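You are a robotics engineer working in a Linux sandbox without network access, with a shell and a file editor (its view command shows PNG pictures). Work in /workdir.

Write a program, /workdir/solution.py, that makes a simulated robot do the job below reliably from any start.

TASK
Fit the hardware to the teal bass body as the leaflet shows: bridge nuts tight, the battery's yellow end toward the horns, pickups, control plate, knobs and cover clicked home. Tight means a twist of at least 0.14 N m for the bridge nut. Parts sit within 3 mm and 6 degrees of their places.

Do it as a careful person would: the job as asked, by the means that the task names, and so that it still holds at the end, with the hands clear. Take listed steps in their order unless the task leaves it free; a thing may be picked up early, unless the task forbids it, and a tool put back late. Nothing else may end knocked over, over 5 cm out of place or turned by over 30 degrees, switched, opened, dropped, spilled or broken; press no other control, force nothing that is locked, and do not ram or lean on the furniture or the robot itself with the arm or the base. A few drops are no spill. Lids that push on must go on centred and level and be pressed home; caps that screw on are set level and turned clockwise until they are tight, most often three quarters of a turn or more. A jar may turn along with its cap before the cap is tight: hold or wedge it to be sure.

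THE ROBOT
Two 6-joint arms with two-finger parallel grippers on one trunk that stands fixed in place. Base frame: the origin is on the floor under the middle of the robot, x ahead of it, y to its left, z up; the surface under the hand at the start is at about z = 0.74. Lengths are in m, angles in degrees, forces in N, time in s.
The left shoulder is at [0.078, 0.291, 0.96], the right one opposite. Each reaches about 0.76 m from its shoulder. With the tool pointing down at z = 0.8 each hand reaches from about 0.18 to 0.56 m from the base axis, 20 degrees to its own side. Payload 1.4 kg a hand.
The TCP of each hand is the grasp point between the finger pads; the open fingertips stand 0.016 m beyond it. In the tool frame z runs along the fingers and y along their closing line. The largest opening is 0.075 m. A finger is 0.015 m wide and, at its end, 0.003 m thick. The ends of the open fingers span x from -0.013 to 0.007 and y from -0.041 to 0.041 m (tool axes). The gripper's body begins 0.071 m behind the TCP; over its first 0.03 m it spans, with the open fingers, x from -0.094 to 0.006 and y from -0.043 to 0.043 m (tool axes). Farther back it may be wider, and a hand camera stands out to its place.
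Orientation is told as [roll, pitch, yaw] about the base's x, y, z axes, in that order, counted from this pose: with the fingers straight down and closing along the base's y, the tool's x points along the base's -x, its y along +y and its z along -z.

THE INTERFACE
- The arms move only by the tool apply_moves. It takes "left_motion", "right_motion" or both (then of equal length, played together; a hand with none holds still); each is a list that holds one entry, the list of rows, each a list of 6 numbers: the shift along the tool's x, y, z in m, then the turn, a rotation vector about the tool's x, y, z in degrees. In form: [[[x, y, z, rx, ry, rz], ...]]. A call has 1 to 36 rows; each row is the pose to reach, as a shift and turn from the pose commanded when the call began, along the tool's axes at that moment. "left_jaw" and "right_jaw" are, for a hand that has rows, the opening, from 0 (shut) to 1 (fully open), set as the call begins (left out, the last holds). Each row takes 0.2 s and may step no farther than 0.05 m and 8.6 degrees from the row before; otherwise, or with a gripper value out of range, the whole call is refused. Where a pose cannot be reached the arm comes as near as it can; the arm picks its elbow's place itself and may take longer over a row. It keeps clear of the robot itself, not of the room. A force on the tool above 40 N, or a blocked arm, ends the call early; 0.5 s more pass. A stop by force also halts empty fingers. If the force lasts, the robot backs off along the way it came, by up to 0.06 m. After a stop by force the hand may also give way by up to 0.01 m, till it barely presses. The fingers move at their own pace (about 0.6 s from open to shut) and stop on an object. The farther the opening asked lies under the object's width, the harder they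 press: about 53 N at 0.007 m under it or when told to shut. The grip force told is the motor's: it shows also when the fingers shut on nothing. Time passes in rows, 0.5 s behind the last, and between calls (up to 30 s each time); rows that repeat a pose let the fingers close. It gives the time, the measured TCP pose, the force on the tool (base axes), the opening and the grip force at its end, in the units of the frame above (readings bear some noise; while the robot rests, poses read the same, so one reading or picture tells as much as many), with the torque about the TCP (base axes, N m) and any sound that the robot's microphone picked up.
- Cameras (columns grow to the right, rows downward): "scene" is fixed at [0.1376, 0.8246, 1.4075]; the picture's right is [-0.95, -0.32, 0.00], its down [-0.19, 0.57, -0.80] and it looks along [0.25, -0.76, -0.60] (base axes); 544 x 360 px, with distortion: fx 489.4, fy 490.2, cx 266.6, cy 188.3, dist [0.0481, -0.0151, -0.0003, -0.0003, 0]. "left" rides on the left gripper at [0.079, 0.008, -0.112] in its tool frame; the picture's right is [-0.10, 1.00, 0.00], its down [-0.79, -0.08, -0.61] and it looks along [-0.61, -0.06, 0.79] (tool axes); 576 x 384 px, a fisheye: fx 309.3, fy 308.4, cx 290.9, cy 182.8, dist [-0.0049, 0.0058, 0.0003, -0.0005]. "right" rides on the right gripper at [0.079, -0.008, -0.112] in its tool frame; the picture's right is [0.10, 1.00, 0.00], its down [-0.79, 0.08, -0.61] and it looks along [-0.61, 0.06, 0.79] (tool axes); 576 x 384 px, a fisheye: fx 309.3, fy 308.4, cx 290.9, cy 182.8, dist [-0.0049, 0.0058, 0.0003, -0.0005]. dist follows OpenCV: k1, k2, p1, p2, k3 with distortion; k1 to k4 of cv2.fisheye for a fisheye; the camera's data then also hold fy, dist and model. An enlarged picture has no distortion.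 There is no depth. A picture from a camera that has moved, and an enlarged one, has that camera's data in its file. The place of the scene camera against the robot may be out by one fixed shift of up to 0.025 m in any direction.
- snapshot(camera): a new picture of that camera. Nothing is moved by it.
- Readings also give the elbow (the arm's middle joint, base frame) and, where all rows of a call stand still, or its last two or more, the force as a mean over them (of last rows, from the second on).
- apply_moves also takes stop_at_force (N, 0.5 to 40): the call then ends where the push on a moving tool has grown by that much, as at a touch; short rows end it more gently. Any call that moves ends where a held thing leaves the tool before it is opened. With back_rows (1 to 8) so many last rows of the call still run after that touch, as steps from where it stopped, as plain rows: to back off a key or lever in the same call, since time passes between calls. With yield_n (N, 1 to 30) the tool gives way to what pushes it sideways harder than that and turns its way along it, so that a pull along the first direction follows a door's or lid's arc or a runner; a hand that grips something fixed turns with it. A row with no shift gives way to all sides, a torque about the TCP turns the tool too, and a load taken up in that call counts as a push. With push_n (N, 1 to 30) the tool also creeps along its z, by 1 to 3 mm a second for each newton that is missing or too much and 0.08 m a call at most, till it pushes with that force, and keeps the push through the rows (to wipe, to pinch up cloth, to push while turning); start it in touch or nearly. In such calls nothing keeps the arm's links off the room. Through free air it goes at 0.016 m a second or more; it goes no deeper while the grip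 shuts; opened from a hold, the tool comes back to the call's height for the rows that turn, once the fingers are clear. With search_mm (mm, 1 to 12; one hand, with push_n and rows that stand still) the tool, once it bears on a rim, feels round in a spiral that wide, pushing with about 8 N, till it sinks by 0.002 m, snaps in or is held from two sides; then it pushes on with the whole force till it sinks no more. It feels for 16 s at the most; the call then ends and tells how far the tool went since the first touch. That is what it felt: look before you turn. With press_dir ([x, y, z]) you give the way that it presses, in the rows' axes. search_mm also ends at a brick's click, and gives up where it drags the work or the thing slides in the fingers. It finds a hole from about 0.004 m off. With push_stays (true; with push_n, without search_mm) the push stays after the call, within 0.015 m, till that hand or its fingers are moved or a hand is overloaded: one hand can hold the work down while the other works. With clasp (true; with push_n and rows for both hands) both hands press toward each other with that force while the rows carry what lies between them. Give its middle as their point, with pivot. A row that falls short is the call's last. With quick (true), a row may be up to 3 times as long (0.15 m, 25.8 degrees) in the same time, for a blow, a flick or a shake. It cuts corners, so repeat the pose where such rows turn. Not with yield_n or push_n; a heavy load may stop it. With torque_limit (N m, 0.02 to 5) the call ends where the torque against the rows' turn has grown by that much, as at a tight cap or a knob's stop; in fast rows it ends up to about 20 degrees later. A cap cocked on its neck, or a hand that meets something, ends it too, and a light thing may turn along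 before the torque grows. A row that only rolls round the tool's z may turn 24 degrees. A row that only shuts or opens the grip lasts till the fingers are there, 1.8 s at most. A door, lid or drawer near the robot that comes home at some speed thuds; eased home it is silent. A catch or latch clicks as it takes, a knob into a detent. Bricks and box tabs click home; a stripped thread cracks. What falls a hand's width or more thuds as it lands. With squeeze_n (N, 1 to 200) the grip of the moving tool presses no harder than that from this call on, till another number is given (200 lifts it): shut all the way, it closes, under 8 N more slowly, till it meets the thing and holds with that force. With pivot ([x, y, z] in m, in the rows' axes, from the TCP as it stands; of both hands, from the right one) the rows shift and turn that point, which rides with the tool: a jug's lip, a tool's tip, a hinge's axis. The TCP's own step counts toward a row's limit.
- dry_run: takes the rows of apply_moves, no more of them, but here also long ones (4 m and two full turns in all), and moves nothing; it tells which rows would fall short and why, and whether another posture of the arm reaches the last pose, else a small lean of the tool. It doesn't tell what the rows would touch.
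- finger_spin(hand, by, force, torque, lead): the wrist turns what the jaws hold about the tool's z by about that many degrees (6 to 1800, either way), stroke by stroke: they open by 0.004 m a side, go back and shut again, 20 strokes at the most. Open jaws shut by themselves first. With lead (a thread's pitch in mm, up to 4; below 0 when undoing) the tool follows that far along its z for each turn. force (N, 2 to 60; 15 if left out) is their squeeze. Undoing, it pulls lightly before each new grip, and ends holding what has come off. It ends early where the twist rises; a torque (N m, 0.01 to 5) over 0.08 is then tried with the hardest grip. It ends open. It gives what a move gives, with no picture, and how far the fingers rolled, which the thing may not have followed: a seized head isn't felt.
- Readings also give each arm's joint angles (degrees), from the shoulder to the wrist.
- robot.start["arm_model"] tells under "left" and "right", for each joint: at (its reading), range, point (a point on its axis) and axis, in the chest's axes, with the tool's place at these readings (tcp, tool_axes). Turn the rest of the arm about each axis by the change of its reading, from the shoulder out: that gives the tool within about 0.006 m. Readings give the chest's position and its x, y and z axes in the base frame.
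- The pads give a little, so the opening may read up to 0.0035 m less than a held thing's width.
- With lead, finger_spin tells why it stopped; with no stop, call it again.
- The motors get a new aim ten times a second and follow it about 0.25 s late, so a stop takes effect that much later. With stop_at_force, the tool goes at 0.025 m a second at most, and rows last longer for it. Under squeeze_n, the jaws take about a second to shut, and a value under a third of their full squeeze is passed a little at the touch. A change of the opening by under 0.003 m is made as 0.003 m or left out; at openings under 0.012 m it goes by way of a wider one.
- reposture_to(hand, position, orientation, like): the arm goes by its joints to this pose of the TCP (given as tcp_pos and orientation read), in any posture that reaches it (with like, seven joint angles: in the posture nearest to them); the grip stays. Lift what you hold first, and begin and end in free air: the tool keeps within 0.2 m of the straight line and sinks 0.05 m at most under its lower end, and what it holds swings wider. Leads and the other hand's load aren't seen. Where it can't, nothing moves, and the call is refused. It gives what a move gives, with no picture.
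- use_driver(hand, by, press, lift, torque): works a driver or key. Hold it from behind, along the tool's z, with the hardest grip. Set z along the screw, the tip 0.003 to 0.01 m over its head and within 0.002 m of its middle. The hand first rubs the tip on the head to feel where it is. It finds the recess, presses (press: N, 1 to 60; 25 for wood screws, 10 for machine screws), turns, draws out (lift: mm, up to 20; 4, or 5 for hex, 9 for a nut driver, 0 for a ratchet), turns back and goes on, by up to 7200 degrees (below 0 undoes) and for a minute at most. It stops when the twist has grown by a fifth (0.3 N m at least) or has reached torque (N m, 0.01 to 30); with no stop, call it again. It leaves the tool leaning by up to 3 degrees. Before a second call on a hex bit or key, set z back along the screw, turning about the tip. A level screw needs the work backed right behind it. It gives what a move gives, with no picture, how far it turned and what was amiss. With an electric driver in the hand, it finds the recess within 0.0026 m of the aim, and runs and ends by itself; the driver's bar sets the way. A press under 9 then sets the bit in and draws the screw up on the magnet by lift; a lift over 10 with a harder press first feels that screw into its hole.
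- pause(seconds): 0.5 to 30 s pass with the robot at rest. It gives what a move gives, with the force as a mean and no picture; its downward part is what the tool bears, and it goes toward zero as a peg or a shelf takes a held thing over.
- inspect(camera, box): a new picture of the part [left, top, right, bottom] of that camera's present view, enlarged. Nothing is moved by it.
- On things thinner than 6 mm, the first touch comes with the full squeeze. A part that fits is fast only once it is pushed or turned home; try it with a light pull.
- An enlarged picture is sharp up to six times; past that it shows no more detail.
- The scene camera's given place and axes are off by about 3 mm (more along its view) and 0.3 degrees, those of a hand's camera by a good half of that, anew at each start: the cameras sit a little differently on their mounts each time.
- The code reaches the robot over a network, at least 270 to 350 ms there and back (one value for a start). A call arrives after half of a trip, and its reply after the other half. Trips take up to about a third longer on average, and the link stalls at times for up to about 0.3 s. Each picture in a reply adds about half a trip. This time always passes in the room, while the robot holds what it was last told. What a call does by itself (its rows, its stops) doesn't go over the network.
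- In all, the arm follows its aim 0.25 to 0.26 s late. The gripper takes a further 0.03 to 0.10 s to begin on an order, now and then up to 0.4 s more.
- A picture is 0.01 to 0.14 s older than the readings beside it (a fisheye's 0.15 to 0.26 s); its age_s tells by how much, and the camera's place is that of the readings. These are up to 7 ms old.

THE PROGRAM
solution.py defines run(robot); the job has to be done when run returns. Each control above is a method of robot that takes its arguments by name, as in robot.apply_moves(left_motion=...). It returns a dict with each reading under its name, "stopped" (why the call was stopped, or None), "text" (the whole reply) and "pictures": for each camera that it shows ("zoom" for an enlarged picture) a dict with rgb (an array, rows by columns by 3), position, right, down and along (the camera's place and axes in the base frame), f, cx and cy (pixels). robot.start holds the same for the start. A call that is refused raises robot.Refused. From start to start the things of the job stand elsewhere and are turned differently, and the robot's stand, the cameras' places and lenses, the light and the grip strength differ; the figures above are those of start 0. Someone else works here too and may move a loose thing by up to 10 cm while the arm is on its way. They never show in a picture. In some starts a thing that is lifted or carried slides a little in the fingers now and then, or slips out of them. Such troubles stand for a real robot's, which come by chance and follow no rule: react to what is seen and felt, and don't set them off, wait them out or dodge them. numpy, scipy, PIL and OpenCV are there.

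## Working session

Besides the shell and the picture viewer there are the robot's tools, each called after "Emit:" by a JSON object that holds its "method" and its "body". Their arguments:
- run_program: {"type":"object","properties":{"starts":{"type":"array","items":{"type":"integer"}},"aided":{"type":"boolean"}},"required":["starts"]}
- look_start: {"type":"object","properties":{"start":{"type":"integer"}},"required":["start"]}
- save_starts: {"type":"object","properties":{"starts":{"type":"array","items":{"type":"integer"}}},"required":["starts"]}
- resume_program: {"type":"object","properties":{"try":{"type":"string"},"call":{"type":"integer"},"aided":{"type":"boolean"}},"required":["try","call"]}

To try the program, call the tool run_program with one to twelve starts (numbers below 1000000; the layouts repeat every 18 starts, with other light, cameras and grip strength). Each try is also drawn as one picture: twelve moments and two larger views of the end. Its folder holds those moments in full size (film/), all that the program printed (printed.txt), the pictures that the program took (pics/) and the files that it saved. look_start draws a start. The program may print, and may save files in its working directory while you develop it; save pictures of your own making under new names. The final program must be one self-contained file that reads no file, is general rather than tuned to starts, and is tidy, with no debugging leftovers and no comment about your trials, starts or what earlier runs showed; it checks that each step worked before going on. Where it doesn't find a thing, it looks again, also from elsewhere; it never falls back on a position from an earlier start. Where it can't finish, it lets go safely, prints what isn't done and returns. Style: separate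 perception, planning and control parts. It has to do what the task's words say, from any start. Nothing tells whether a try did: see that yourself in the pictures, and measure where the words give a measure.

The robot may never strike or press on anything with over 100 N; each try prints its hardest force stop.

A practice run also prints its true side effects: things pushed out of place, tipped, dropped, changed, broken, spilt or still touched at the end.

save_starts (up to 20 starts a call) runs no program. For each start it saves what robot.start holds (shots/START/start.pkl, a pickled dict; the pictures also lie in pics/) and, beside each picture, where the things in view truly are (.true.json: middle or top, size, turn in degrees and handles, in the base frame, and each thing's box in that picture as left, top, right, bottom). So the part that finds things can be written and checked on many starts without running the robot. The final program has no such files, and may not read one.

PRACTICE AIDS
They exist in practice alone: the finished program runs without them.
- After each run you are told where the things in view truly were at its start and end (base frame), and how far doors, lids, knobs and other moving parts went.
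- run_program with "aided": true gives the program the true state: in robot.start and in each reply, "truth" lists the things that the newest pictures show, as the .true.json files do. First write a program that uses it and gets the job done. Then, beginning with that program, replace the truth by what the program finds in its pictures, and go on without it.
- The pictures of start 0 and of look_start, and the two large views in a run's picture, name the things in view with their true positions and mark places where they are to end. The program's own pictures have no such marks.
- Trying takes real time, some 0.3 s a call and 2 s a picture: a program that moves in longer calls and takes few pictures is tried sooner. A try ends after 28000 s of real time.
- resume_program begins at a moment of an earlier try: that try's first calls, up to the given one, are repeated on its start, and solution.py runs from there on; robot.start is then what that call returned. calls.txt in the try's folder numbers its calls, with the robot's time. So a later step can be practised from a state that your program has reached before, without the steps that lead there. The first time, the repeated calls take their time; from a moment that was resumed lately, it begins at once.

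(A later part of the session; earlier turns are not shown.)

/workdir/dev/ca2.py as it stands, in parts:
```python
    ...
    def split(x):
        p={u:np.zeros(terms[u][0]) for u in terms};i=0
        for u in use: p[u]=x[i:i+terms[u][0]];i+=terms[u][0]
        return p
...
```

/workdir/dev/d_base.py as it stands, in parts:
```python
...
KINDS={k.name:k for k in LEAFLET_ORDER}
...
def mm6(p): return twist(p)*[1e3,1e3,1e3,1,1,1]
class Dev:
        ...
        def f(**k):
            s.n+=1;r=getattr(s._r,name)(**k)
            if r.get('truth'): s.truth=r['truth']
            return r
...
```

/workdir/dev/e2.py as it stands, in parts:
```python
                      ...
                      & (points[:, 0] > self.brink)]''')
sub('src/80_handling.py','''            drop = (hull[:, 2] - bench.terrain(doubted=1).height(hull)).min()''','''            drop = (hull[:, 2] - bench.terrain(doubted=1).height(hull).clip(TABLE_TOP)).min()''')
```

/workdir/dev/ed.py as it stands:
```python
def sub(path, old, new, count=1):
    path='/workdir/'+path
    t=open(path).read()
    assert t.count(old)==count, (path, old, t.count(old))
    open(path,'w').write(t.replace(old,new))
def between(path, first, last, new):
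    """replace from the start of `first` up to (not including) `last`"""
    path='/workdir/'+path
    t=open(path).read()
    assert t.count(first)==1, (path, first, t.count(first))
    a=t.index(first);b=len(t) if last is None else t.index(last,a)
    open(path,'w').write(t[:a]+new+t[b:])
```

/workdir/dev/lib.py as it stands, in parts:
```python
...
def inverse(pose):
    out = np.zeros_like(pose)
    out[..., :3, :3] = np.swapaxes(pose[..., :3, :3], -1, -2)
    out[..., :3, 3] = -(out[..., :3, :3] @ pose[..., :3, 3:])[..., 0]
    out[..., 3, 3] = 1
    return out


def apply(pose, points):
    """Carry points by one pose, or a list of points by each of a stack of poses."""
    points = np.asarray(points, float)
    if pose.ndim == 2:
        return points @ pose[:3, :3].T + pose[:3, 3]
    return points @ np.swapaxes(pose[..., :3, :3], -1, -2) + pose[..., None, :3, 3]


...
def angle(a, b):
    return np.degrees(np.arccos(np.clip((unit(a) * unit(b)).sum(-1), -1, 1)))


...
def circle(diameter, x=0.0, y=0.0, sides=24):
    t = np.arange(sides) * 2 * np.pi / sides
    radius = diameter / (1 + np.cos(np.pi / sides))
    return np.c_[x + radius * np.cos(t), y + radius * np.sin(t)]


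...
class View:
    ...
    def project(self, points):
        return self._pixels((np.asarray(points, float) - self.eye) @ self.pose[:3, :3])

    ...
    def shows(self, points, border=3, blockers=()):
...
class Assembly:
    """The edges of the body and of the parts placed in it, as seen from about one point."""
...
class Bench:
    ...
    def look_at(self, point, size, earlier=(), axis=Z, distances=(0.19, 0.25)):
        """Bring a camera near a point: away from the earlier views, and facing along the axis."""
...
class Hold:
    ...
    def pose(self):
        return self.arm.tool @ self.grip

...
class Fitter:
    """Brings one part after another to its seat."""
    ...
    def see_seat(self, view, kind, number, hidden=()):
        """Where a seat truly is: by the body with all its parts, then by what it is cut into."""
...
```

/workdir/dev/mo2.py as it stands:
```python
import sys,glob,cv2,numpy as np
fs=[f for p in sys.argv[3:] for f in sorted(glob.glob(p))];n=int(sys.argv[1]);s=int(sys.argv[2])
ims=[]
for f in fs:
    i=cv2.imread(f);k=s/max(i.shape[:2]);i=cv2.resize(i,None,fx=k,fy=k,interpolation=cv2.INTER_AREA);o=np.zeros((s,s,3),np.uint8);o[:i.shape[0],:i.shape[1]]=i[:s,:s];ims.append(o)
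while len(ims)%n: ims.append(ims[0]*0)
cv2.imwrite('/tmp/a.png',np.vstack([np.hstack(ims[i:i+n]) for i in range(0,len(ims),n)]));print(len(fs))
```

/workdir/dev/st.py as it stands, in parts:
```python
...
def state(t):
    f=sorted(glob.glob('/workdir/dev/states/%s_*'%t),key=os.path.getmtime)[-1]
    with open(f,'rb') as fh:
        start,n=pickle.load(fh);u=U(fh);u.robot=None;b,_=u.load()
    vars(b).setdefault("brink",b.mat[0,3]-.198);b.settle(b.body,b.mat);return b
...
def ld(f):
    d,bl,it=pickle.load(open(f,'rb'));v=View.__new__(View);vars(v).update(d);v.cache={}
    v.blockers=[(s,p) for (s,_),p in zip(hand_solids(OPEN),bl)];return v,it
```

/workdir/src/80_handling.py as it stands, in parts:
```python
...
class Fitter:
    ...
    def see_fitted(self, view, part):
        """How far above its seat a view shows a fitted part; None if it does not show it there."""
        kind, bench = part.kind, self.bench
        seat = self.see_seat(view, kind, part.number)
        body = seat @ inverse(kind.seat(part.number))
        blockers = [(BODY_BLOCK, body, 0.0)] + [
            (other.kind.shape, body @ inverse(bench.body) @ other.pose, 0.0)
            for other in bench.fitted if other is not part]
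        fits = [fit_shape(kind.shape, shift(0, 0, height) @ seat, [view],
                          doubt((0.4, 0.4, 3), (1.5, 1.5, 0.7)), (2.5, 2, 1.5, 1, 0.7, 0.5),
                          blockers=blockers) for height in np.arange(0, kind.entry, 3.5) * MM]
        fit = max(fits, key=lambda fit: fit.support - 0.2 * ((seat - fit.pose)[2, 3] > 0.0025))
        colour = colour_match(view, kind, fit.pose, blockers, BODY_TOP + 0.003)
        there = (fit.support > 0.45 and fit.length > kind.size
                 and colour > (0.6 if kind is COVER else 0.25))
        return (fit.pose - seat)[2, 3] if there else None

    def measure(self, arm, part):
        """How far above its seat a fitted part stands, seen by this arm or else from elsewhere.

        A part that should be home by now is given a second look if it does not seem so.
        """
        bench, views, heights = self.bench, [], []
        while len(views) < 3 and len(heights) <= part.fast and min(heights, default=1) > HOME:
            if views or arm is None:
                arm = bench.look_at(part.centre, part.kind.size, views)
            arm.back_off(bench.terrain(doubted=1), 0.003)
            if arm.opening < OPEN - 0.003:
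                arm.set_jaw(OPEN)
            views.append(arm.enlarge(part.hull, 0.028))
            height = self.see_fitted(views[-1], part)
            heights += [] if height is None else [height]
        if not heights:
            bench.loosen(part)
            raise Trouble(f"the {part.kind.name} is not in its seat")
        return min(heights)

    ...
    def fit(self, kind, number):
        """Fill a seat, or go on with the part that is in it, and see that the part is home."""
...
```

```bash
cd /workdir/dev && cat > /tmp/e.py <<'E'
from ed import *
sub('src/80_handling.py','''            if views or arm is None:
                arm = bench.look_at(part.centre, part.kind.size, views)
''','''            if views or arm is None or angle(apply(arm.tool, arm.lens.eye) - part.centre, Z) < 16:
                arm = bench.look_at(part.centre, part.kind.size, views)
''')
E
PYTHONPATH=. python3 /tmp/e.py; python3 mo2.py 2 560 ../runs/045_start55/o_049_meas.png ../runs/046_start73/o_146_meas.png; grep -c . ../runs/045_start55/log.txt
```

```text
2
145
```

View /tmp/a.png

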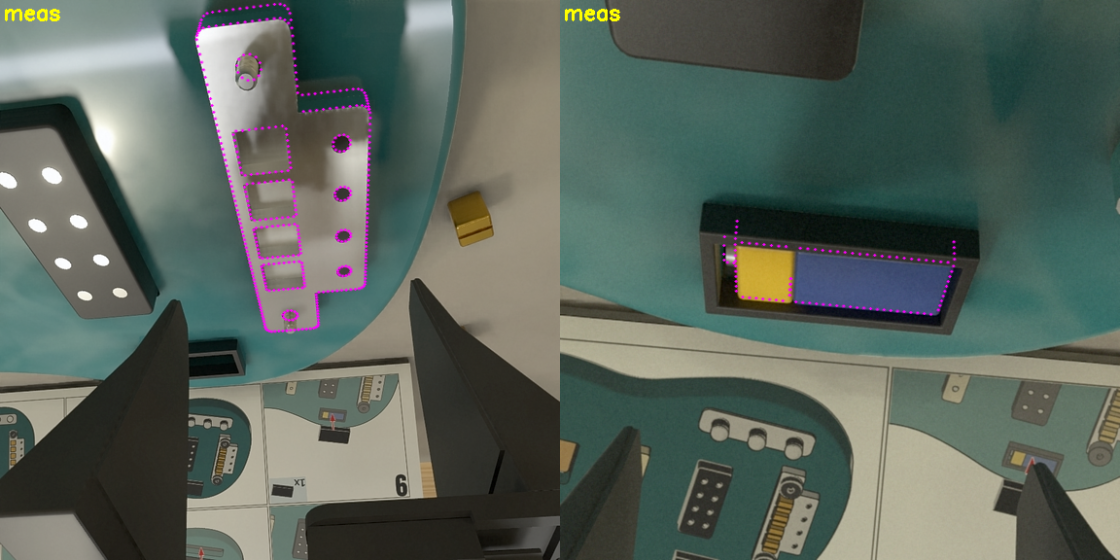

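```bash
cd /workdir/dev && cat > m5.py <<'E'
from st import *
import lib
L={}
fa=lib.fit_assembly
def fa2(view,body,placed,pivot,bl):
    r=fa(view,body,placed,pivot,bl);L.update(r=r,placed=placed,bl=bl,body=body);return r
lib.fit_assembly=fa2
n=0
for run,name,kn in (('045_start55','v_049','bridge'),('046_start73','v_146','battery')):
    t=[l.split()[-1] for l in open(f'../runs/{run}/log.txt') if l.startswith('CHECKPOINT '+kn+' call')][0]
    b=state(t);f=Fitter(b);v,_=ld(f'../runs/{run}/{name}_meas.pkl')
    try: f.see_seat(v,KINDS[kn],0)
    except Trouble as e: print(e)
    r=L['r'];print(r.support,r.length,mm6(r.pose@inverse(L['body'])))
    w=Assembly(L['placed'],apply(inverse(r.pose),v.eye));im=v.rgb.copy()
    Q=apply(r.pose,w.shown.points);Q=Q[v.shows(Q,0,L['bl'])]
    for p in v.project(Q): cv2.circle(im,(int(p[0]*16),int(p[1]*16)),20,(255,0,255),-1,cv2.LINE_AA,4)
    cv2.imwrite('/tmp/h_%d.png'%n,im[...,::-1]);n+=1
E
rm /tmp/h_*; OMP_NUM_THREADS=1 python3 m5.py; python3 mo2.py 2 576 /tmp/h_*
```

```text
the seat of the bridge does not show
0.12179418427465619 0.5376418527192955 [ 6.4   1.85  1.78  0.24  0.12 -0.7 ]
the seat of the battery does not show
0.0 0.0 [0. 0. 0. 0. 0. 0.]
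2
```

View /tmp/a.png

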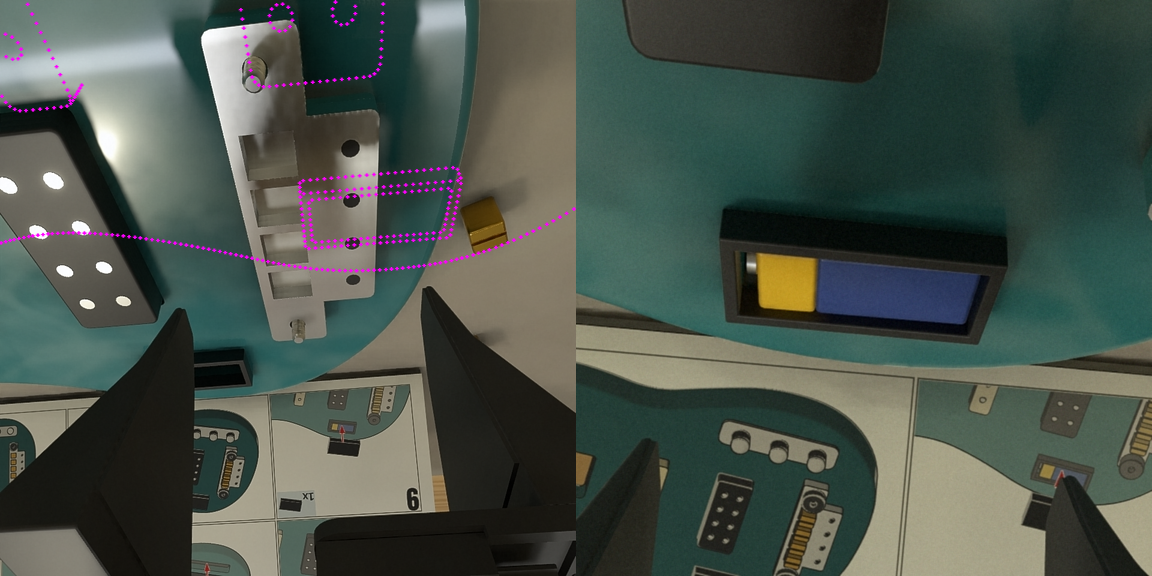

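```bash
cd /workdir/dev && cat > /tmp/e.py <<'E'
from ed import *
sub('src/80_handling.py','''        fit = max(fits, key=lambda fit: fit.support - 0.2 * ((seat - fit.pose)[2, 3] > 0.0025))
''','''        fit = max(fits, key=lambda fit: fit.support - np.interp(
            (fit.pose - seat)[2, 3], (-0.003, -0.002, 0, 0.02), (0.2, 0, 0, 0.12)))
''')
E
PYTHONPATH=. python3 /tmp/e.py; cd ..; python3 dev/build.py && python3 dev/names.py && python3 dev/build.py d_base.py d_log.py d_run.py
```

```text
undefined {}
unused []
unused attrs []
long []
```

Emit:
{"method": "run_program", "body": {"starts": [81,78,94,115,116,122], "aided": true}}

```text
start 81: the program ran to its end; ended at 2606 s after 1127 calls; force stops 0; side effects: none; picture: runs/047_start81/film.png
truly, at the start (base frame, m): bass body middle [0.393, -0.024, 0.782], turned -90.0 degrees; bass bridge middle [0.305, 0.275, 0.757], turned 87.0 degrees; string saddle middle [0.216, 0.075, 0.747], turned -87.0 degrees; string saddle middle [0.473, 0.301, 0.762], turned 168.0 degrees; string saddle middle [0.289, 0.338, 0.762], turned -146.0 degrees; string saddle middle [0.493, 0.245, 0.762], turned -90.0 degrees; bass battery middle [0.597, -0.287, 0.765], turned -134.0 degrees; wide pickup middle [0.313, -0.29, 0.768], turned -90.0 degrees; slim pickup middle [0.223, -0.22, 0.756], turned -178.0 degrees; bridge nut middle [0.289, 0.218, 0.759], turned -24.0 degrees; bridge nut middle [0.535, 0.277, 0.759], turned -177.0 degrees; control plate middle [0.41, -0.33, 0.77], turned -90.0 degrees; dome knob middle [0.525, -0.281, 0.761], turned 33.0 degrees; dome knob middle [0.242, -0.338, 0.761], turned -159.0 degrees; dome knob middle [0.282, -0.383, 0.761], turned 67.0 degrees; battery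 cover middle [0.607, -0.363, 0.758], turned -21.0 degrees
truly, at the end (base frame, m): bass body middle [0.393, -0.023, 0.782], turned -90.0 degrees; bass bridge middle [0.395, 0.122, 0.797], turned -90.0 degrees; string saddle middle [0.424, 0.111, 0.806], turned 90.0 degrees; string saddle middle [0.367, 0.111, 0.806], turned 90.0 degrees; string saddle middle [0.385, 0.111, 0.806], turned -90.0 degrees; string saddle middle [0.405, 0.111, 0.806], turned -90.0 degrees; wide pickup middle [0.396, 0.03, 0.788], turned -90.0 degrees; slim pickup middle [0.396, -0.05, 0.788], turned 90.0 degrees; bridge nut middle [0.341, 0.11, 0.81], turned 16.0 degrees; bridge nut middle [0.449, 0.11, 0.81], turned -23.0 degrees; control plate middle [0.295, 0.06, 0.791], turned -90.0 degrees; dome knob middle [0.295, 0.02, 0.807], turned 94.0 degrees; dome knob middle [0.296, 0.1, 0.807], turned 51.0 degrees; dome knob middle [0.295, 0.06, 0.807], turned -98.0 degrees; battery cover middle [0.491, 0.051, 0.798], turned 90.0 degrees; plectrum tin middle [0.278, -0.48, 0.748], turned -84.0 degrees
All hardware is fitted.
hops 24 [1127|1715] cpu 372 mem 552

start 78: the program ran to its end; ended at 3203 s after 1512 calls; force stops 0; side effects: none; picture: runs/047_start78/film.png
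truly, at the start (base frame, m): bass body middle [0.337, 0.056, 0.782], turned 88.0 degrees; bass bridge middle [0.361, 0.342, 0.757], turned -53.0 degrees; string saddle middle [0.497, 0.372, 0.762], turned -57.0 degrees; string saddle middle [0.553, 0.35, 0.762], turned -29.0 degrees; string saddle middle [0.466, 0.43, 0.747], turned -179.0 degrees; string saddle middle [0.531, 0.267, 0.762], turned -118.0 degrees; bass battery middle [0.51, -0.23, 0.765], turned -88.0 degrees; wide pickup middle [0.259, -0.234, 0.768], turned 105.0 degrees; slim pickup middle [0.266, -0.314, 0.762], turned 138.0 degrees; bridge nut middle [0.458, 0.373, 0.759], turned -68.0 degrees; bridge nut middle [0.19, 0.383, 0.751], turned 42.0 degrees; control plate middle [0.394, -0.284, 0.77], turned -88.0 degrees; dome knob middle [0.46, -0.248, 0.761], turned -179.0 degrees; dome knob middle [0.353, -0.29, 0.761], turned -99.0 degrees; dome knob middle [0.606, -0.293, 0.761], turned -100.0 degrees; battery cover middle [0.525, -0.302, 0.758], turned -137.0 degrees
truly, at the end (base frame, m): bass body middle [0.337, 0.056, 0.782], turned 88.0 degrees; bass bridge middle [0.329, -0.089, 0.797], turned 88.0 degrees; string saddle middle [0.32, -0.077, 0.806], turned -92.0 degrees; string saddle middle [0.339, -0.078, 0.806], turned -92.0 degrees; string saddle middle [0.357, -0.078, 0.806], turned 88.0 degrees; string saddle middle [0.3, -0.076, 0.806], turned -92.0 degrees; wide pickup middle [0.333, 0.002, 0.788], turned 88.0 degrees; slim pickup middle [0.335, 0.082, 0.788], turned -92.0 degrees; bridge nut middle [0.276, -0.076, 0.81], turned 35.0 degrees; bridge nut middle [0.384, -0.08, 0.81], turned -65.0 degrees; control plate middle [0.431, -0.032, 0.791], turned -92.0 degrees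; dome knob middle [0.431, -0.032, 0.807], turned 31.0 degrees; dome knob middle [0.43, -0.072, 0.807], turned -176.0 degrees; dome knob middle [0.433, 0.008, 0.807], turned -55.0 degrees; battery cover middle [0.237, -0.015, 0.798], turned -92.0 degrees; plectrum tin middle [0.228, -0.43, 0.748], turned -84.0 degrees
  TROUBLE [345|715] the bridge nut is not between the fingers
  TROUBLE [911|1368] the knob does not lie as it did
  TROUBLE [1013|1483] a pose is out of reach
  TROUBLE [1265|1754] the battery cover does not come down on the rim of its seat
  TROUBLE [1440|1943] the battery cover does not enter its seat
All hardware is fitted.
hops 65 [1512|2017] cpu 392 mem 705

start 94: the program ran to its end; ended at 3313 s after 1278 calls; force stops 0; side effects: none; picture: runs/047_start94/film.png
truly, at the start (base frame, m): bass body middle [0.399, 0.079, 0.783], turned -93.0 degrees; bass bridge middle [0.362, 0.379, 0.757], turned 32.0 degrees; string saddle middle [0.467, 0.442, 0.762], turned 88.0 degrees; string saddle middle [0.268, 0.433, 0.762], turned -118.0 degrees; string saddle middle [0.508, 0.449, 0.762], turned -116.0 degrees; string saddle middle [0.542, 0.341, 0.762], turned 147.0 degrees; bass battery middle [0.503, -0.171, 0.765], turned 99.0 degrees; wide pickup middle [0.314, -0.176, 0.768], turned 179.0 degrees; slim pickup middle [0.398, -0.201, 0.762], turned 64.0 degrees; bridge nut middle [0.571, 0.457, 0.759], turned -3.0 degrees; bridge nut middle [0.528, 0.398, 0.759], turned -132.0 degrees; control plate middle [0.43, -0.266, 0.766], turned -1.0 degrees; dome knob middle [0.56, -0.176, 0.761], turned 116.0 degrees; dome knob middle [0.533, -0.309, 0.761], turned -41.0 degrees; dome knob middle [0.237, -0.181, 0.761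], turned -108.0 degrees; battery cover middle [0.61, -0.274, 0.758], turned 159.0 degrees
truly, at the end (base frame, m): bass body middle [0.399, 0.079, 0.783], turned -93.0 degrees; bass bridge middle [0.409, 0.223, 0.797], turned -93.0 degrees; string saddle middle [0.418, 0.211, 0.806], turned 86.0 degrees; string saddle middle [0.379, 0.213, 0.806], turned -93.0 degrees; string saddle middle [0.436, 0.211, 0.806], turned -93.0 degrees; string saddle middle [0.399, 0.213, 0.806], turned 87.0 degrees; bass battery middle [0.503, -0.171, 0.765], turned 99.0 degrees; wide pickup middle [0.405, 0.133, 0.788], turned -93.0 degrees; slim pickup middle [0.401, 0.053, 0.788], turned 87.0 degrees; bridge nut middle [0.355, 0.215, 0.81], turned -93.0 degrees; bridge nut middle [0.463, 0.21, 0.81], turned 161.0 degrees; control plate middle [0.306, 0.168, 0.791], turned 87.0 degrees; dome knob middle [0.389, -0.031, 0.781], turned 19.0 degrees; dome knob middle [0.304, 0.128, 0.807], turned -164.0 degrees; dome knob middle [0.306, 0.168, 0.807], turned -93.0 degrees; battery cover middle [0.61, -0.274, 0.758], turned 159.0 degrees
  TROUBLE [279|619] the left arm was stopped: stopped in row 4 (left hand): the held thing left the tool; the commanded pose is now the measured one
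  TROUBLE [848|1290] the right arm was stopped: stopped in row 5 (right hand): the held thing left the tool; the commanded pose is now the measured on
  TROUBLE [1048|1699] a knob is not to be found
  TROUBLE [1163|1946] a knob is not to be found
  TROUBLE [1274|2258] a knob is not to be found
Stopped: a knob is not to be found.
Not done: knob, battery, battery cover.
hops 13 [1278|2261] cpu 773 mem 652

start 115: the program ran to its end; ended at 2573 s after 1130 calls; force stops 0; side effects: none; picture: runs/047_start115/film.png
truly, at the start (base frame, m): bass body middle [0.343, -0.024, 0.782], turned -90.0 degrees; bass bridge middle [0.389, 0.278, 0.757], turned -6.0 degrees; string saddle middle [0.168, 0.158, 0.747], turned 90.0 degrees; string saddle middle [0.535, 0.273, 0.762], turned -147.0 degrees; string saddle middle [0.224, 0.387, 0.748], turned 48.0 degrees; string saddle middle [0.443, 0.245, 0.762], turned -90.0 degrees; bass battery middle [0.495, -0.303, 0.765], turned 43.0 degrees; wide pickup middle [0.263, -0.29, 0.768], turned -90.0 degrees; slim pickup middle [0.291, -0.366, 0.762], turned -24.0 degrees; bridge nut middle [0.444, 0.375, 0.751], turned -172.0 degrees; bridge nut middle [0.492, 0.301, 0.759], turned 168.0 degrees; control plate middle [0.36, -0.33, 0.77], turned -90.0 degrees; dome knob middle [0.548, -0.281, 0.761], turned 51.0 degrees; dome knob middle [0.561, -0.372, 0.761], turned 74.0 degrees; dome knob middle [0.402, -0.4, 0.761], turned -123.0 degrees; battery cover middle [0.502, -0.417, 0.758], turned 123.0 degrees
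truly, at the end (base frame, m): bass body middle [0.343, -0.024, 0.782], turned -90.0 degrees; bass bridge middle [0.346, 0.121, 0.797], turned -90.0 degrees; string saddle middle [0.356, 0.111, 0.806], turned -90.0 degrees; string saddle middle [0.318, 0.11, 0.806], turned -90.0 degrees; string saddle middle [0.375, 0.11, 0.806], turned -90.0 degrees; string saddle middle [0.336, 0.111, 0.806], turned -90.0 degrees; wide pickup middle [0.346, 0.03, 0.788], turned -90.0 degrees; slim pickup middle [0.346, -0.05, 0.788], turned 90.0 degrees; bridge nut middle [0.399, 0.11, 0.81], turned -44.0 degrees; control plate middle [0.246, 0.06, 0.791], turned 90.0 degrees; battery cover middle [0.441, 0.05, 0.798], turned -90.0 degrees; plectrum tin middle [0.228, -0.48, 0.748], turned -84.0 degrees; tuner box middle [0.333, -0.478, 0.749], turned -3.0 degrees; mailer left inner wall middle [0.313, -0.576, 0.741], turned to 0.0 degrees (shut 90.0, open 0.0); mailer left front ear middle [0.216, -0.65, 0.741], turned to -0.0 degrees (shut 90.0, open 0.0); mailer left wall top middle [0.313, -0.61, 0.741], turned to 0.0 degrees (shut 90.0, open 0.0)
truly, parts that move: mailer left inner wall turns from 90 (shut) to 0 (open) degrees: 0 at the start, 0 to 0 on the way, 0 at the end; mailer left front ear turns from 90 (shut) to 0 (open) degrees: -0 at the start, -0 to -0 on the way, -0 at the end; mailer left wall top turns from 90 (shut) to 0 (open) degrees: 0 at the start, 0 to 0 on the way, 0 at the end
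All hardware is fitted.
hops 20 [1130|1716] cpu 392 mem 552

start 116: the program ran to its end; ended at 2896 s after 1385 calls; force stops 0; side effects: none; picture: runs/047_start116/film.png
truly, at the start (base frame, m): bass body middle [0.393, -0.124, 0.782], turned -90.0 degrees; bass bridge middle [0.328, 0.148, 0.757], turned -90.0 degrees; string saddle middle [0.591, 0.209, 0.762], turned -92.0 degrees; string saddle middle [0.22, -0.057, 0.747], turned 118.0 degrees; string saddle middle [0.448, 0.264, 0.762], turned 167.0 degrees; string saddle middle [0.599, 0.155, 0.762], turned -38.0 degrees; bass battery middle [0.584, -0.395, 0.765], turned 50.0 degrees; wide pickup middle [0.242, -0.385, 0.768], turned -173.0 degrees; slim pickup middle [0.275, -0.502, 0.762], turned -135.0 degrees; bridge nut middle [0.261, 0.259, 0.759], turned -58.0 degrees; bridge nut middle [0.427, 0.143, 0.759], turned 173.0 degrees; control plate middle [0.436, -0.43, 0.766], turned 84.0 degrees; dome knob middle [0.482, -0.357, 0.761], turned 92.0 degrees; dome knob middle [0.552, -0.453, 0.761], turned -50.0 degrees; dome knob middle [0.368, -0.491, 0.761], turned 47.0 degrees; battery cover middle [0.539, -0.518, 0.757], turned 122.0 degrees
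truly, at the end (base frame, m): bass body middle [0.393, -0.123, 0.782], turned -90.0 degrees; bass bridge middle [0.395, 0.022, 0.797], turned -90.0 degrees; string saddle middle [0.385, 0.011, 0.806], turned -90.0 degrees; string saddle middle [0.424, 0.012, 0.806], turned -90.0 degrees; string saddle middle [0.404, 0.012, 0.806], turned 90.0 degrees; string saddle middle [0.366, 0.011, 0.806], turned -89.0 degrees; bass battery middle [0.491, -0.05, 0.785], turned -90.0 degrees; wide pickup middle [0.396, -0.07, 0.788], turned -90.0 degrees; slim pickup middle [0.396, -0.15, 0.788], turned 90.0 degrees; bridge nut middle [0.45, 0.011, 0.81], turned 130.0 degrees; bridge nut middle [0.342, 0.01, 0.81], turned -105.0 degrees; control plate middle [0.296, -0.04, 0.791], turned -90.0 degrees; dome knob middle [0.296, 0.0, 0.807], turned -43.0 degrees; dome knob middle [0.295, -0.08, 0.807], turned 177.0 degrees; dome knob middle [0.296, -0.04, 0.807], turned 119.0 degrees; battery cover middle [0.491, -0.049, 0.798], turned -91.0 degrees
  TROUBLE [782|1195] the saddle is not where it was
  TROUBLE [1299|1834] the battery cover does not come down on the rim of its seat
All hardware is fitted.
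hops 49 [1385|1918] cpu 396 mem 546

start 122: the program ran to its end; ended at 2265 s after 1042 calls; force stops 0; side effects: none; picture: runs/047_start122/film.png
truly, at the start (base frame, m): bass body middle [0.357, -0.069, 0.782], turned -90.0 degrees; bass bridge middle [0.294, 0.203, 0.757], turned -90.0 degrees; string saddle middle [0.181, 0.147, 0.748], turned 51.0 degrees; string saddle middle [0.427, 0.267, 0.762], turned 22.0 degrees; string saddle middle [0.436, 0.298, 0.762], turned 158.0 degrees; string saddle middle [0.425, 0.156, 0.762], turned -67.0 degrees; bass battery middle [0.516, -0.353, 0.765], turned 4.0 degrees; wide pickup middle [0.249, -0.345, 0.768], turned -83.0 degrees; slim pickup middle [0.275, -0.415, 0.768], turned -90.0 degrees; bridge nut middle [0.265, 0.283, 0.759], turned -23.0 degrees; bridge nut middle [0.35, 0.288, 0.759], turned 73.0 degrees; control plate middle [0.372, -0.376, 0.77], turned -90.0 degrees; dome knob middle [0.579, -0.328, 0.761], turned 11.0 degrees; dome knob middle [0.57, -0.44, 0.761], turned -174.0 degrees; dome knob middle [0.446, -0.373, 0.761], turned 140.0 degrees; battery cover middle [0.47, -0.464, 0.757], turned -46.0 degrees
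truly, at the end (base frame, m): bass body middle [0.357, -0.069, 0.782], turned -90.0 degrees; bass bridge middle [0.361, 0.076, 0.797], turned -91.0 degrees; string saddle middle [0.389, 0.065, 0.806], turned 90.0 degrees; string saddle middle [0.37, 0.066, 0.806], turned 89.0 degrees; string saddle middle [0.351, 0.066, 0.806], turned 90.0 degrees; string saddle middle [0.332, 0.066, 0.806], turned -91.0 degrees; wide pickup middle [0.361, -0.015, 0.788], turned -91.0 degrees; slim pickup middle [0.36, -0.095, 0.788], turned -90.0 degrees; bridge nut middle [0.307, 0.065, 0.81], turned 31.0 degrees; bridge nut middle [0.415, 0.064, 0.81], turned 141.0 degrees; battery cover middle [0.456, 0.004, 0.798], turned 90.0 degrees; plectrum tin middle [0.228, -0.53, 0.748], turned -84.0 degrees; tuner box middle [0.333, -0.528, 0.749], turned -3.0 degrees; mailer left inner wall middle [0.313, -0.626, 0.741], turned to 0.0 degrees (shut 90.0, open 0.0); mailer left wall top middle [0.313, -0.66, 0.741], turned to 0.0 degrees (shut 90.0, open 0.0); mailer left front ear middle [0.216, -0.7, 0.741], turned to -0.0 degrees (shut 90.0, open 0.0)
truly, parts that move: mailer left inner wall turns from 90 (shut) to 0 (open) degrees: 0 at the start, 0 to 0 on the way, 0 at the end; mailer left wall top turns from 90 (shut) to 0 (open) degrees: 0 at the start, 0 to 0 on the way, 0 at the end; mailer left front ear turns from 90 (shut) to 0 (open) degrees: -0 at the start, -0 to -0 on the way, -0 at the end
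All hardware is fitted.
hops 22 [1042|1496] cpu 311 mem 560
```

```bash
cd /workdir; sed -n '/== knob/,$p' runs/047_start94/log.txt | cut -c1-220 | sed -n '20,80p'; cat src/57_spot.py
```

```text
  measure [901|1348] 0.5 col 0.98 [([0.304, 0.128, 0.807], 0)]
CHECKPOINT knob call 902 t 2090.2
== knob 1
  study [911|1364] knob (232 -179 762) T0 s0.77 n 3 sup 0.61 col 0.93 sure 9.0
  plan [911|1367] left  c1.5 r1.4 w19 o30 0>0 
  sight (1.9 -0.4 0.1) 0.3 deg sup 0.61
  held (0.3 -0.6 -0.9 -0.1 -0.0 -0.1) 0.87 w17.7
   aim off (-0.2 0.9 16.8 0.4 -0.4 -0.0) held (0.0 0.1 -0.0 -0.2 -0.2 0.0) 0.79 seat (-2.0 0.4 -0.7) 0.56 0.72
   aim off (1.8 -0.0 5.9 -0.3 0.4 0.0) held (-0.0 -0.2 -0.4 -0.1 0.1 -0.0) 0.80 seat (-0.1 0.0 -0.9) 0.56 0.80
   aim off (0.2 1.9 -10.7 -2.2 1.9 -0.0) held (-3.0 -0.1 2.7 0.2 3.9 0.0) 0.74 seat (0.8 1.7 -3.0) 0.62 0.81
   bear 10 (0.7 0.2 -0.2) 0.1 deg F (0 -1 11)
   ! [939|1397]  ['heard: snap']
   bear 18 (0.3 0.5 -1.4) 0.4 deg F (1 -1 18)
  measure [945|1402] 0.7 col 0.96 [([0.306, 0.168, 0.807], 0)]
CHECKPOINT knob call 946 t 2170.8
== knob 0
  exam pale (465 -51 800) 16 []
  exam pale (425 -2 800) 34 []
  exam pale (340 -64 760) 9 []
  exam pale (358 173 800) 47 []
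  exam pale (409 179 800) 25 []
  exam pale (409 97 800) 15 []
  exam pale (458 155 800) 52 []
find 134 missing {'knob': 1} exams 26 [972|1457] []
  exam pale (425 -53 800) 30 []
  exam pale (418 -4 800) 19 []
  exam pale (340 -62 760) 14 []
  exam pale (348 -25 800) 10 []
  exam pale (275 -57 760) 8 []
  exam pale (459 128 800) 57 []
  exam pale (385 28 800) 13 []
  exam pale (490 207 800) 59 []
  exam pale (400 83 800) 42 []
  exam pale (498 102 800) 35 []
  exam pale (394 10 800) 26 []
  exam pale (459 253 800) 22 []
  exam pale (262 116 760) 16 []
  exam pale (493 232 800) 16 []
  exam pale (281 51 760) 14 []
  exam pale (346 265 800) 12 []
  exam pale (278 9 760) 11 []
  exam pale (278 65 760) 9 []
  exam pale (281 24 760) 9 []
  exam pale (549 -335 760) 24 []
find 1248 missing {'knob': 1} exams 46 [1048|1699] []
  TROUBLE [1048|1699] a knob is not to be found
Trying again: a knob is not to be found.
== knob 0
  exam pale (428 -8 800) 38 []
  exam pale (343 -61 760) 11 []
  exam pale (369 174 800) 37 []
  exam pale (265 107 760) 57 []
  exam pale (280 43 760) 34 []
  exam pale (406 8 800) 34 []
  exam pale (497 104 800) 23 []
  exam pale (519 145 800) 17 []
  exam pale (280 16 760) 15 []
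find 134 missing {'knob': 1} exams 55 [1082|1792] []
  exam pale (273 -58 760) 19 []
  exam pale (339 -62 760) 14 []
  exam pale (417 173 800) 44 []


# ======================================================================================
# Perception: what lies on the mat and the table
# ======================================================================================

def disc(diameter):
    return cv2.getStructuringElement(cv2.MORPH_ELLIPSE, (diameter, diameter))


def tidy(mask, closing, opening):
    """A mask with its gaps and holes filled and its thin streaks taken off."""
    mask = cv2.morphologyEx(mask.astype(np.uint8), cv2.MORPH_CLOSE, disc(closing))
    for outline in cv2.findContours(mask, cv2.RETR_EXTERNAL, cv2.CHAIN_APPROX_SIMPLE)[0]:
        if cv2.contourArea(outline) < 6000:
            cv2.fillPoly(mask, [outline], 1)
    return cv2.morphologyEx(mask, cv2.MORPH_OPEN, disc(opening))


def silhouettes(view, placed, grown):
    """The pixels that these shapes cover, grown by so many m."""
    mask = np.zeros(view.rgb.shape[:2], np.uint8)
    for shape, pose in placed:
        for solid in shape.solids:
            corners = apply(pose, solid.corners)
            corners = corners[angle(corners - view.eye, view.pose[:3, 2]) < 75]
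            if len(corners):
                hull = cv2.convexHull(view.project(corners).clip(-3000, 3000).astype(np.int32))
                rim = 2 * (grown + solid.radius) * view.scale(corners.mean(0))
                cv2.fillPoly(mask, [hull], 1)
                cv2.polylines(mask, [hull], True, 1, int(np.clip(rim, 1, 60)))
    return mask


def within_mat(points):
    """How far these points of the mat's frame lie within its rim."""
    return np.minimum(0.2585 - np.abs(points[..., 0] - 0.1035), 0.3855 - np.abs(points[..., 1]))


def coloured(warm, green):
    """Where these tones are yellow, and where they are blue."""
    return (green > 0.2) & (warm > 0.55), (green < -0.07) & (warm < -0.3)


class Ground:
    """A view spread over the mat and the table beside it, in cells of the mat's frame."""

    CELL = 0.001
    PLACES = np.stack(np.mgrid[-0.25:0.44:CELL, -0.62:0.62:CELL, 0:1], -1)[:, :, 0].astype("f")

    def __init__(self, view, mat, body, brink):
        self.view, self.mat, self.level = view, mat, MAT_TOP
        eye = apply(inverse(mat), view.eye)
        reach = min(0.45, 1.8 * eye[2])
        near = np.linalg.norm(self.PLACES[::4, ::4] - eye, axis=2) < reach
        rows, columns = (np.flatnonzero(near.any(k)) * 4 for k in (1, 0))
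        local = self.PLACES[rows[0]:rows[-1] + 1, columns[0]:columns[-1] + 1]
        self.corner, self.points = local[0, 0], apply(mat, local)
        self.pixels = view.project(self.points)
        covered = np.zeros(view.rgb.shape[:2], np.uint8)
        for height in (0, -20, -40):
            outline = view.project(apply(body, layers(BODY_OUTLINE, height) * MM))
            outline = [outline.clip(-3000, 3000).astype(np.int32)]
            cv2.fillPoly(covered, outline, 1)
            cv2.polylines(covered, outline, True, 1, int(0.018 * view.scale(body[:3, 3])))
        coarse = local[::4, ::4].reshape(-1, 3)
        hidden = (LEAFLET.hides(eye, coarse, 0.008)
                  | PLATFORM.hides(view.eye, apply(mat, coarse), 0.006))
        hidden = np.kron(hidden.reshape(local[::4, ::4].shape[:2]), np.ones((4, 4), bool))
        ahead = self.points[..., 0]
        self.inland = ahead + (ahead - view.eye[0]) * (MAT_TOP - TABLE_TOP) / eye[2] - brink
        self.shown = ((self.spread(view.clear() & (covered == 0)) > 0.99) & (self.inland > -0.003)
                      & ((self.pixels > 3) & (self.pixels < view.size - 4)).all(-1)
                      & (np.linalg.norm(local - eye, axis=2) < reach)
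                      & ~hidden[:ahead.shape[0], :ahead.shape[1]])
        self.sort_colours(within_mat(local))

    def sort_colours(self, inside):
        """Mark the cells by what they show; inside is how far each lies within the mat."""
        octave = int(np.clip(np.log2(self.view.focal[0] / 300), 0, 2))
        light, warm, green = tones(self.view, self.points, octave)
        slope = np.hypot(*np.gradient(light))
        grey = (np.abs(warm) < 0.13) & (np.abs(green) < 0.04)
        wood = (np.abs(warm - 0.45) < 0.2) & (green > 0.01) & (green < 0.14)
        light = light - self.usual(light, np.where(inside > 0, grey, wood) & self.shown)
        rim = (np.abs(inside) < 0.014) & (warm > 0) & (warm < 0.7) & (np.abs(green - 0.05) < 0.08)
        self.bare = (np.where(inside > 0, grey, wood) | rim) & (light > -1) & (light < 0.4)
        self.yellow, self.blue = coloured(warm, green)
        hue = np.abs(green + 0.02 - 0.2 * warm)
        unlike = ((light < -0.45) | (light > 0.3) | (warm < -0.09)
                  | (inside < -0.008) & (warm < 0.24))
        self.pale = ((hue < 0.07) & (np.abs(warm) < 0.3) & unlike
                     | (hue < 0.1) & (warm < 0.8) & (light < -0.9)
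                     | (slope > 0.07) & (inside > 0.008))
        self.pale &= (cv2.dilate(self.blue.astype(np.uint8), disc(5)) == 0) & ~self.yellow

    def spread(self, image):
        return sample(image.astype(np.float32), self.pixels)

    def behind(self, cells, points):
        """What these cells hold where the view sees the points."""
        eye = self.view.eye
        flat = eye + (points - eye) * (MAT_TOP - eye[2]) / (points[..., 2:] - eye[2])
        index = (apply(inverse(self.mat), flat) - self.corner)[..., 1::-1] / self.CELL
        return sample(np.pad(cells.astype(np.uint8), 1), index + 1) > 0

    @staticmethod
    def usual(light, plain):
        """The brightness of the bare ground about each cell."""
        if not plain.any():
            return light
        small, weight = light[::6, ::6], plain[::6, ::6].astype(np.float32)
        usual = np.full_like(small, np.median(light[plain]))
        for width in (20, 10, 6):
            trust = weight * np.exp(-((small - usual) / 0.3) ** 2) + 1e-3
            usual += (cv2.GaussianBlur(trust * (small - usual) * weight, (0, 0), width)
                      / (cv2.GaussianBlur(trust, (0, 0), width) + 0.02))
        return cv2.resize(usual, light.shape[::-1])

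    def without(self, known, grown):
        """The cells in view that none of the known parts covers."""
        covered = silhouettes(self.view, [(part.kind.shape, part.pose) for part in known], grown)
        return self.shown & (self.spread(covered) < 0.5)

    def blobs(self, known):
        """Patches that may be parts, other than the known ones; the largest come first."""
        free = self.without(known, 0.005)
        cut = cv2.dilate((~self.shown).astype(np.uint8), disc(5)) > 0
        found = []
        for colour, mask in (("blue", tidy(self.blue & free, 3, 11)),
                             ("yellow", tidy(self.yellow & free, 5, 7)),
                             ("pale", tidy(self.pale & free, 7, 9)),
                             ("broken", tidy(self.pale & free, 15, 11))):
            count, labels = cv2.connectedComponents(mask)
            for own in (labels == k for k in range(1, count)):
                middle, sides, _ = cv2.minAreaRect(self.points[own][:, :2].astype(np.float32))
                ray = np.r_[middle, self.level] - self.view.eye
                found.append(Blob(colour, self.view.eye + ray * (1 + 0.008 / ray[2]), max(sides),
                                  cut[own].any()))
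        return sorted((blob for blob in found if blob.kinds()), key=lambda blob: -blob.length)


class BodyTop(Ground):
    """A view spread over the top of the body, where a part may have come to lie."""

    def __init__(self, view, body):
        local = np.stack(np.mgrid[-0.22:0.22:self.CELL, -0.16:0.14:self.CELL, 0:1], -1)[:, :, 0]
        self.view, self.level, self.points = view, BODY_TOP, apply(body, local)
        self.pixels = view.project(self.points)
        top = np.zeros(local.shape[:2], np.uint8)
        for outline, value in ((BODY_OUTLINE, 1), (NECK_POCKET, 0), *((c, 0) for c in CAVITIES)):
            cells = (outline * MM - local[0, 0, :2]) / self.CELL
            cv2.fillPoly(top, [cells[:, ::-1].astype(np.int32)], value)
        covered = silhouettes(view, [(Shape([solid]), body) for solid in BODY.solids], 0.002)
        self.shown = ((self.spread(view.clear() & (covered == 0)) > 0.99) & (top > 0)
                      & ((self.pixels > 3) & (self.pixels < view.size - 4)).all(-1))
        self.yellow, self.blue = coloured(*tones(view, self.points)[1:])
        self.pale = (self.spread(teal(view)) < 0.5) & ~self.yellow & ~self.blue


@dataclass(eq=False)
class Blob:
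    """A patch of one sort in a view; it may be cut off by what hides the rest."""
    sort: str
    point: np.ndarray
    length: float
    cut: bool

    SIZES = {"blue": [(BATTERY, 14, 65)], "yellow": [(SADDLE, 7, 40)],
             "broken": [(COVER, 40, 200), (WIDE_PICKUP, 60, 260), (SLIM_PICKUP, 60, 260),
                        (BRIDGE, 60, 260), (PLATE, 60, 260)]}
    SIZES["pale"] = [(SADDLE, 12, 45), (NUT, 12, 70), (KNOB, 12, 70)] + SIZES["broken"]

    def kinds(self):
        """The sorts of hardware that could make such a patch."""
        return [kind for kind, low, high in self.SIZES[self.sort]
                if low * (0.6 if self.cut else 1) < self.length / MM < high]

    def span(self, kind):
        """How far from the patch's middle such a part's middle may lie."""
        return np.clip(abs(self.length - 0.85 * kind.size) / 2 + 0.008, 0.008, 0.06)


def carve(grounds, known, places):
    """How high unknown things stand at these places: the room that no view shows to be empty."""
    levels = TABLE_TOP + np.arange(3, 34, 3) * MM
    points = places[..., None, :] * [1, 1, 0] + levels[:, None] * Z
    taken = empty = False
    for ground in grounds:
        free = ground.without(known, 0.003) & (ground.inland > 0.006)
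        filled = cv2.morphologyEx((free & ~ground.bare).astype(np.uint8), cv2.MORPH_OPEN, disc(3))
        filled = cv2.morphologyEx(filled, cv2.MORPH_CLOSE, disc(7)) > 0
        taken = taken | ground.behind(free & filled, points)
        empty = empty | ground.behind(free & ~filled, points)
    return np.where(taken & ~empty, levels, 0).max(-1)
```

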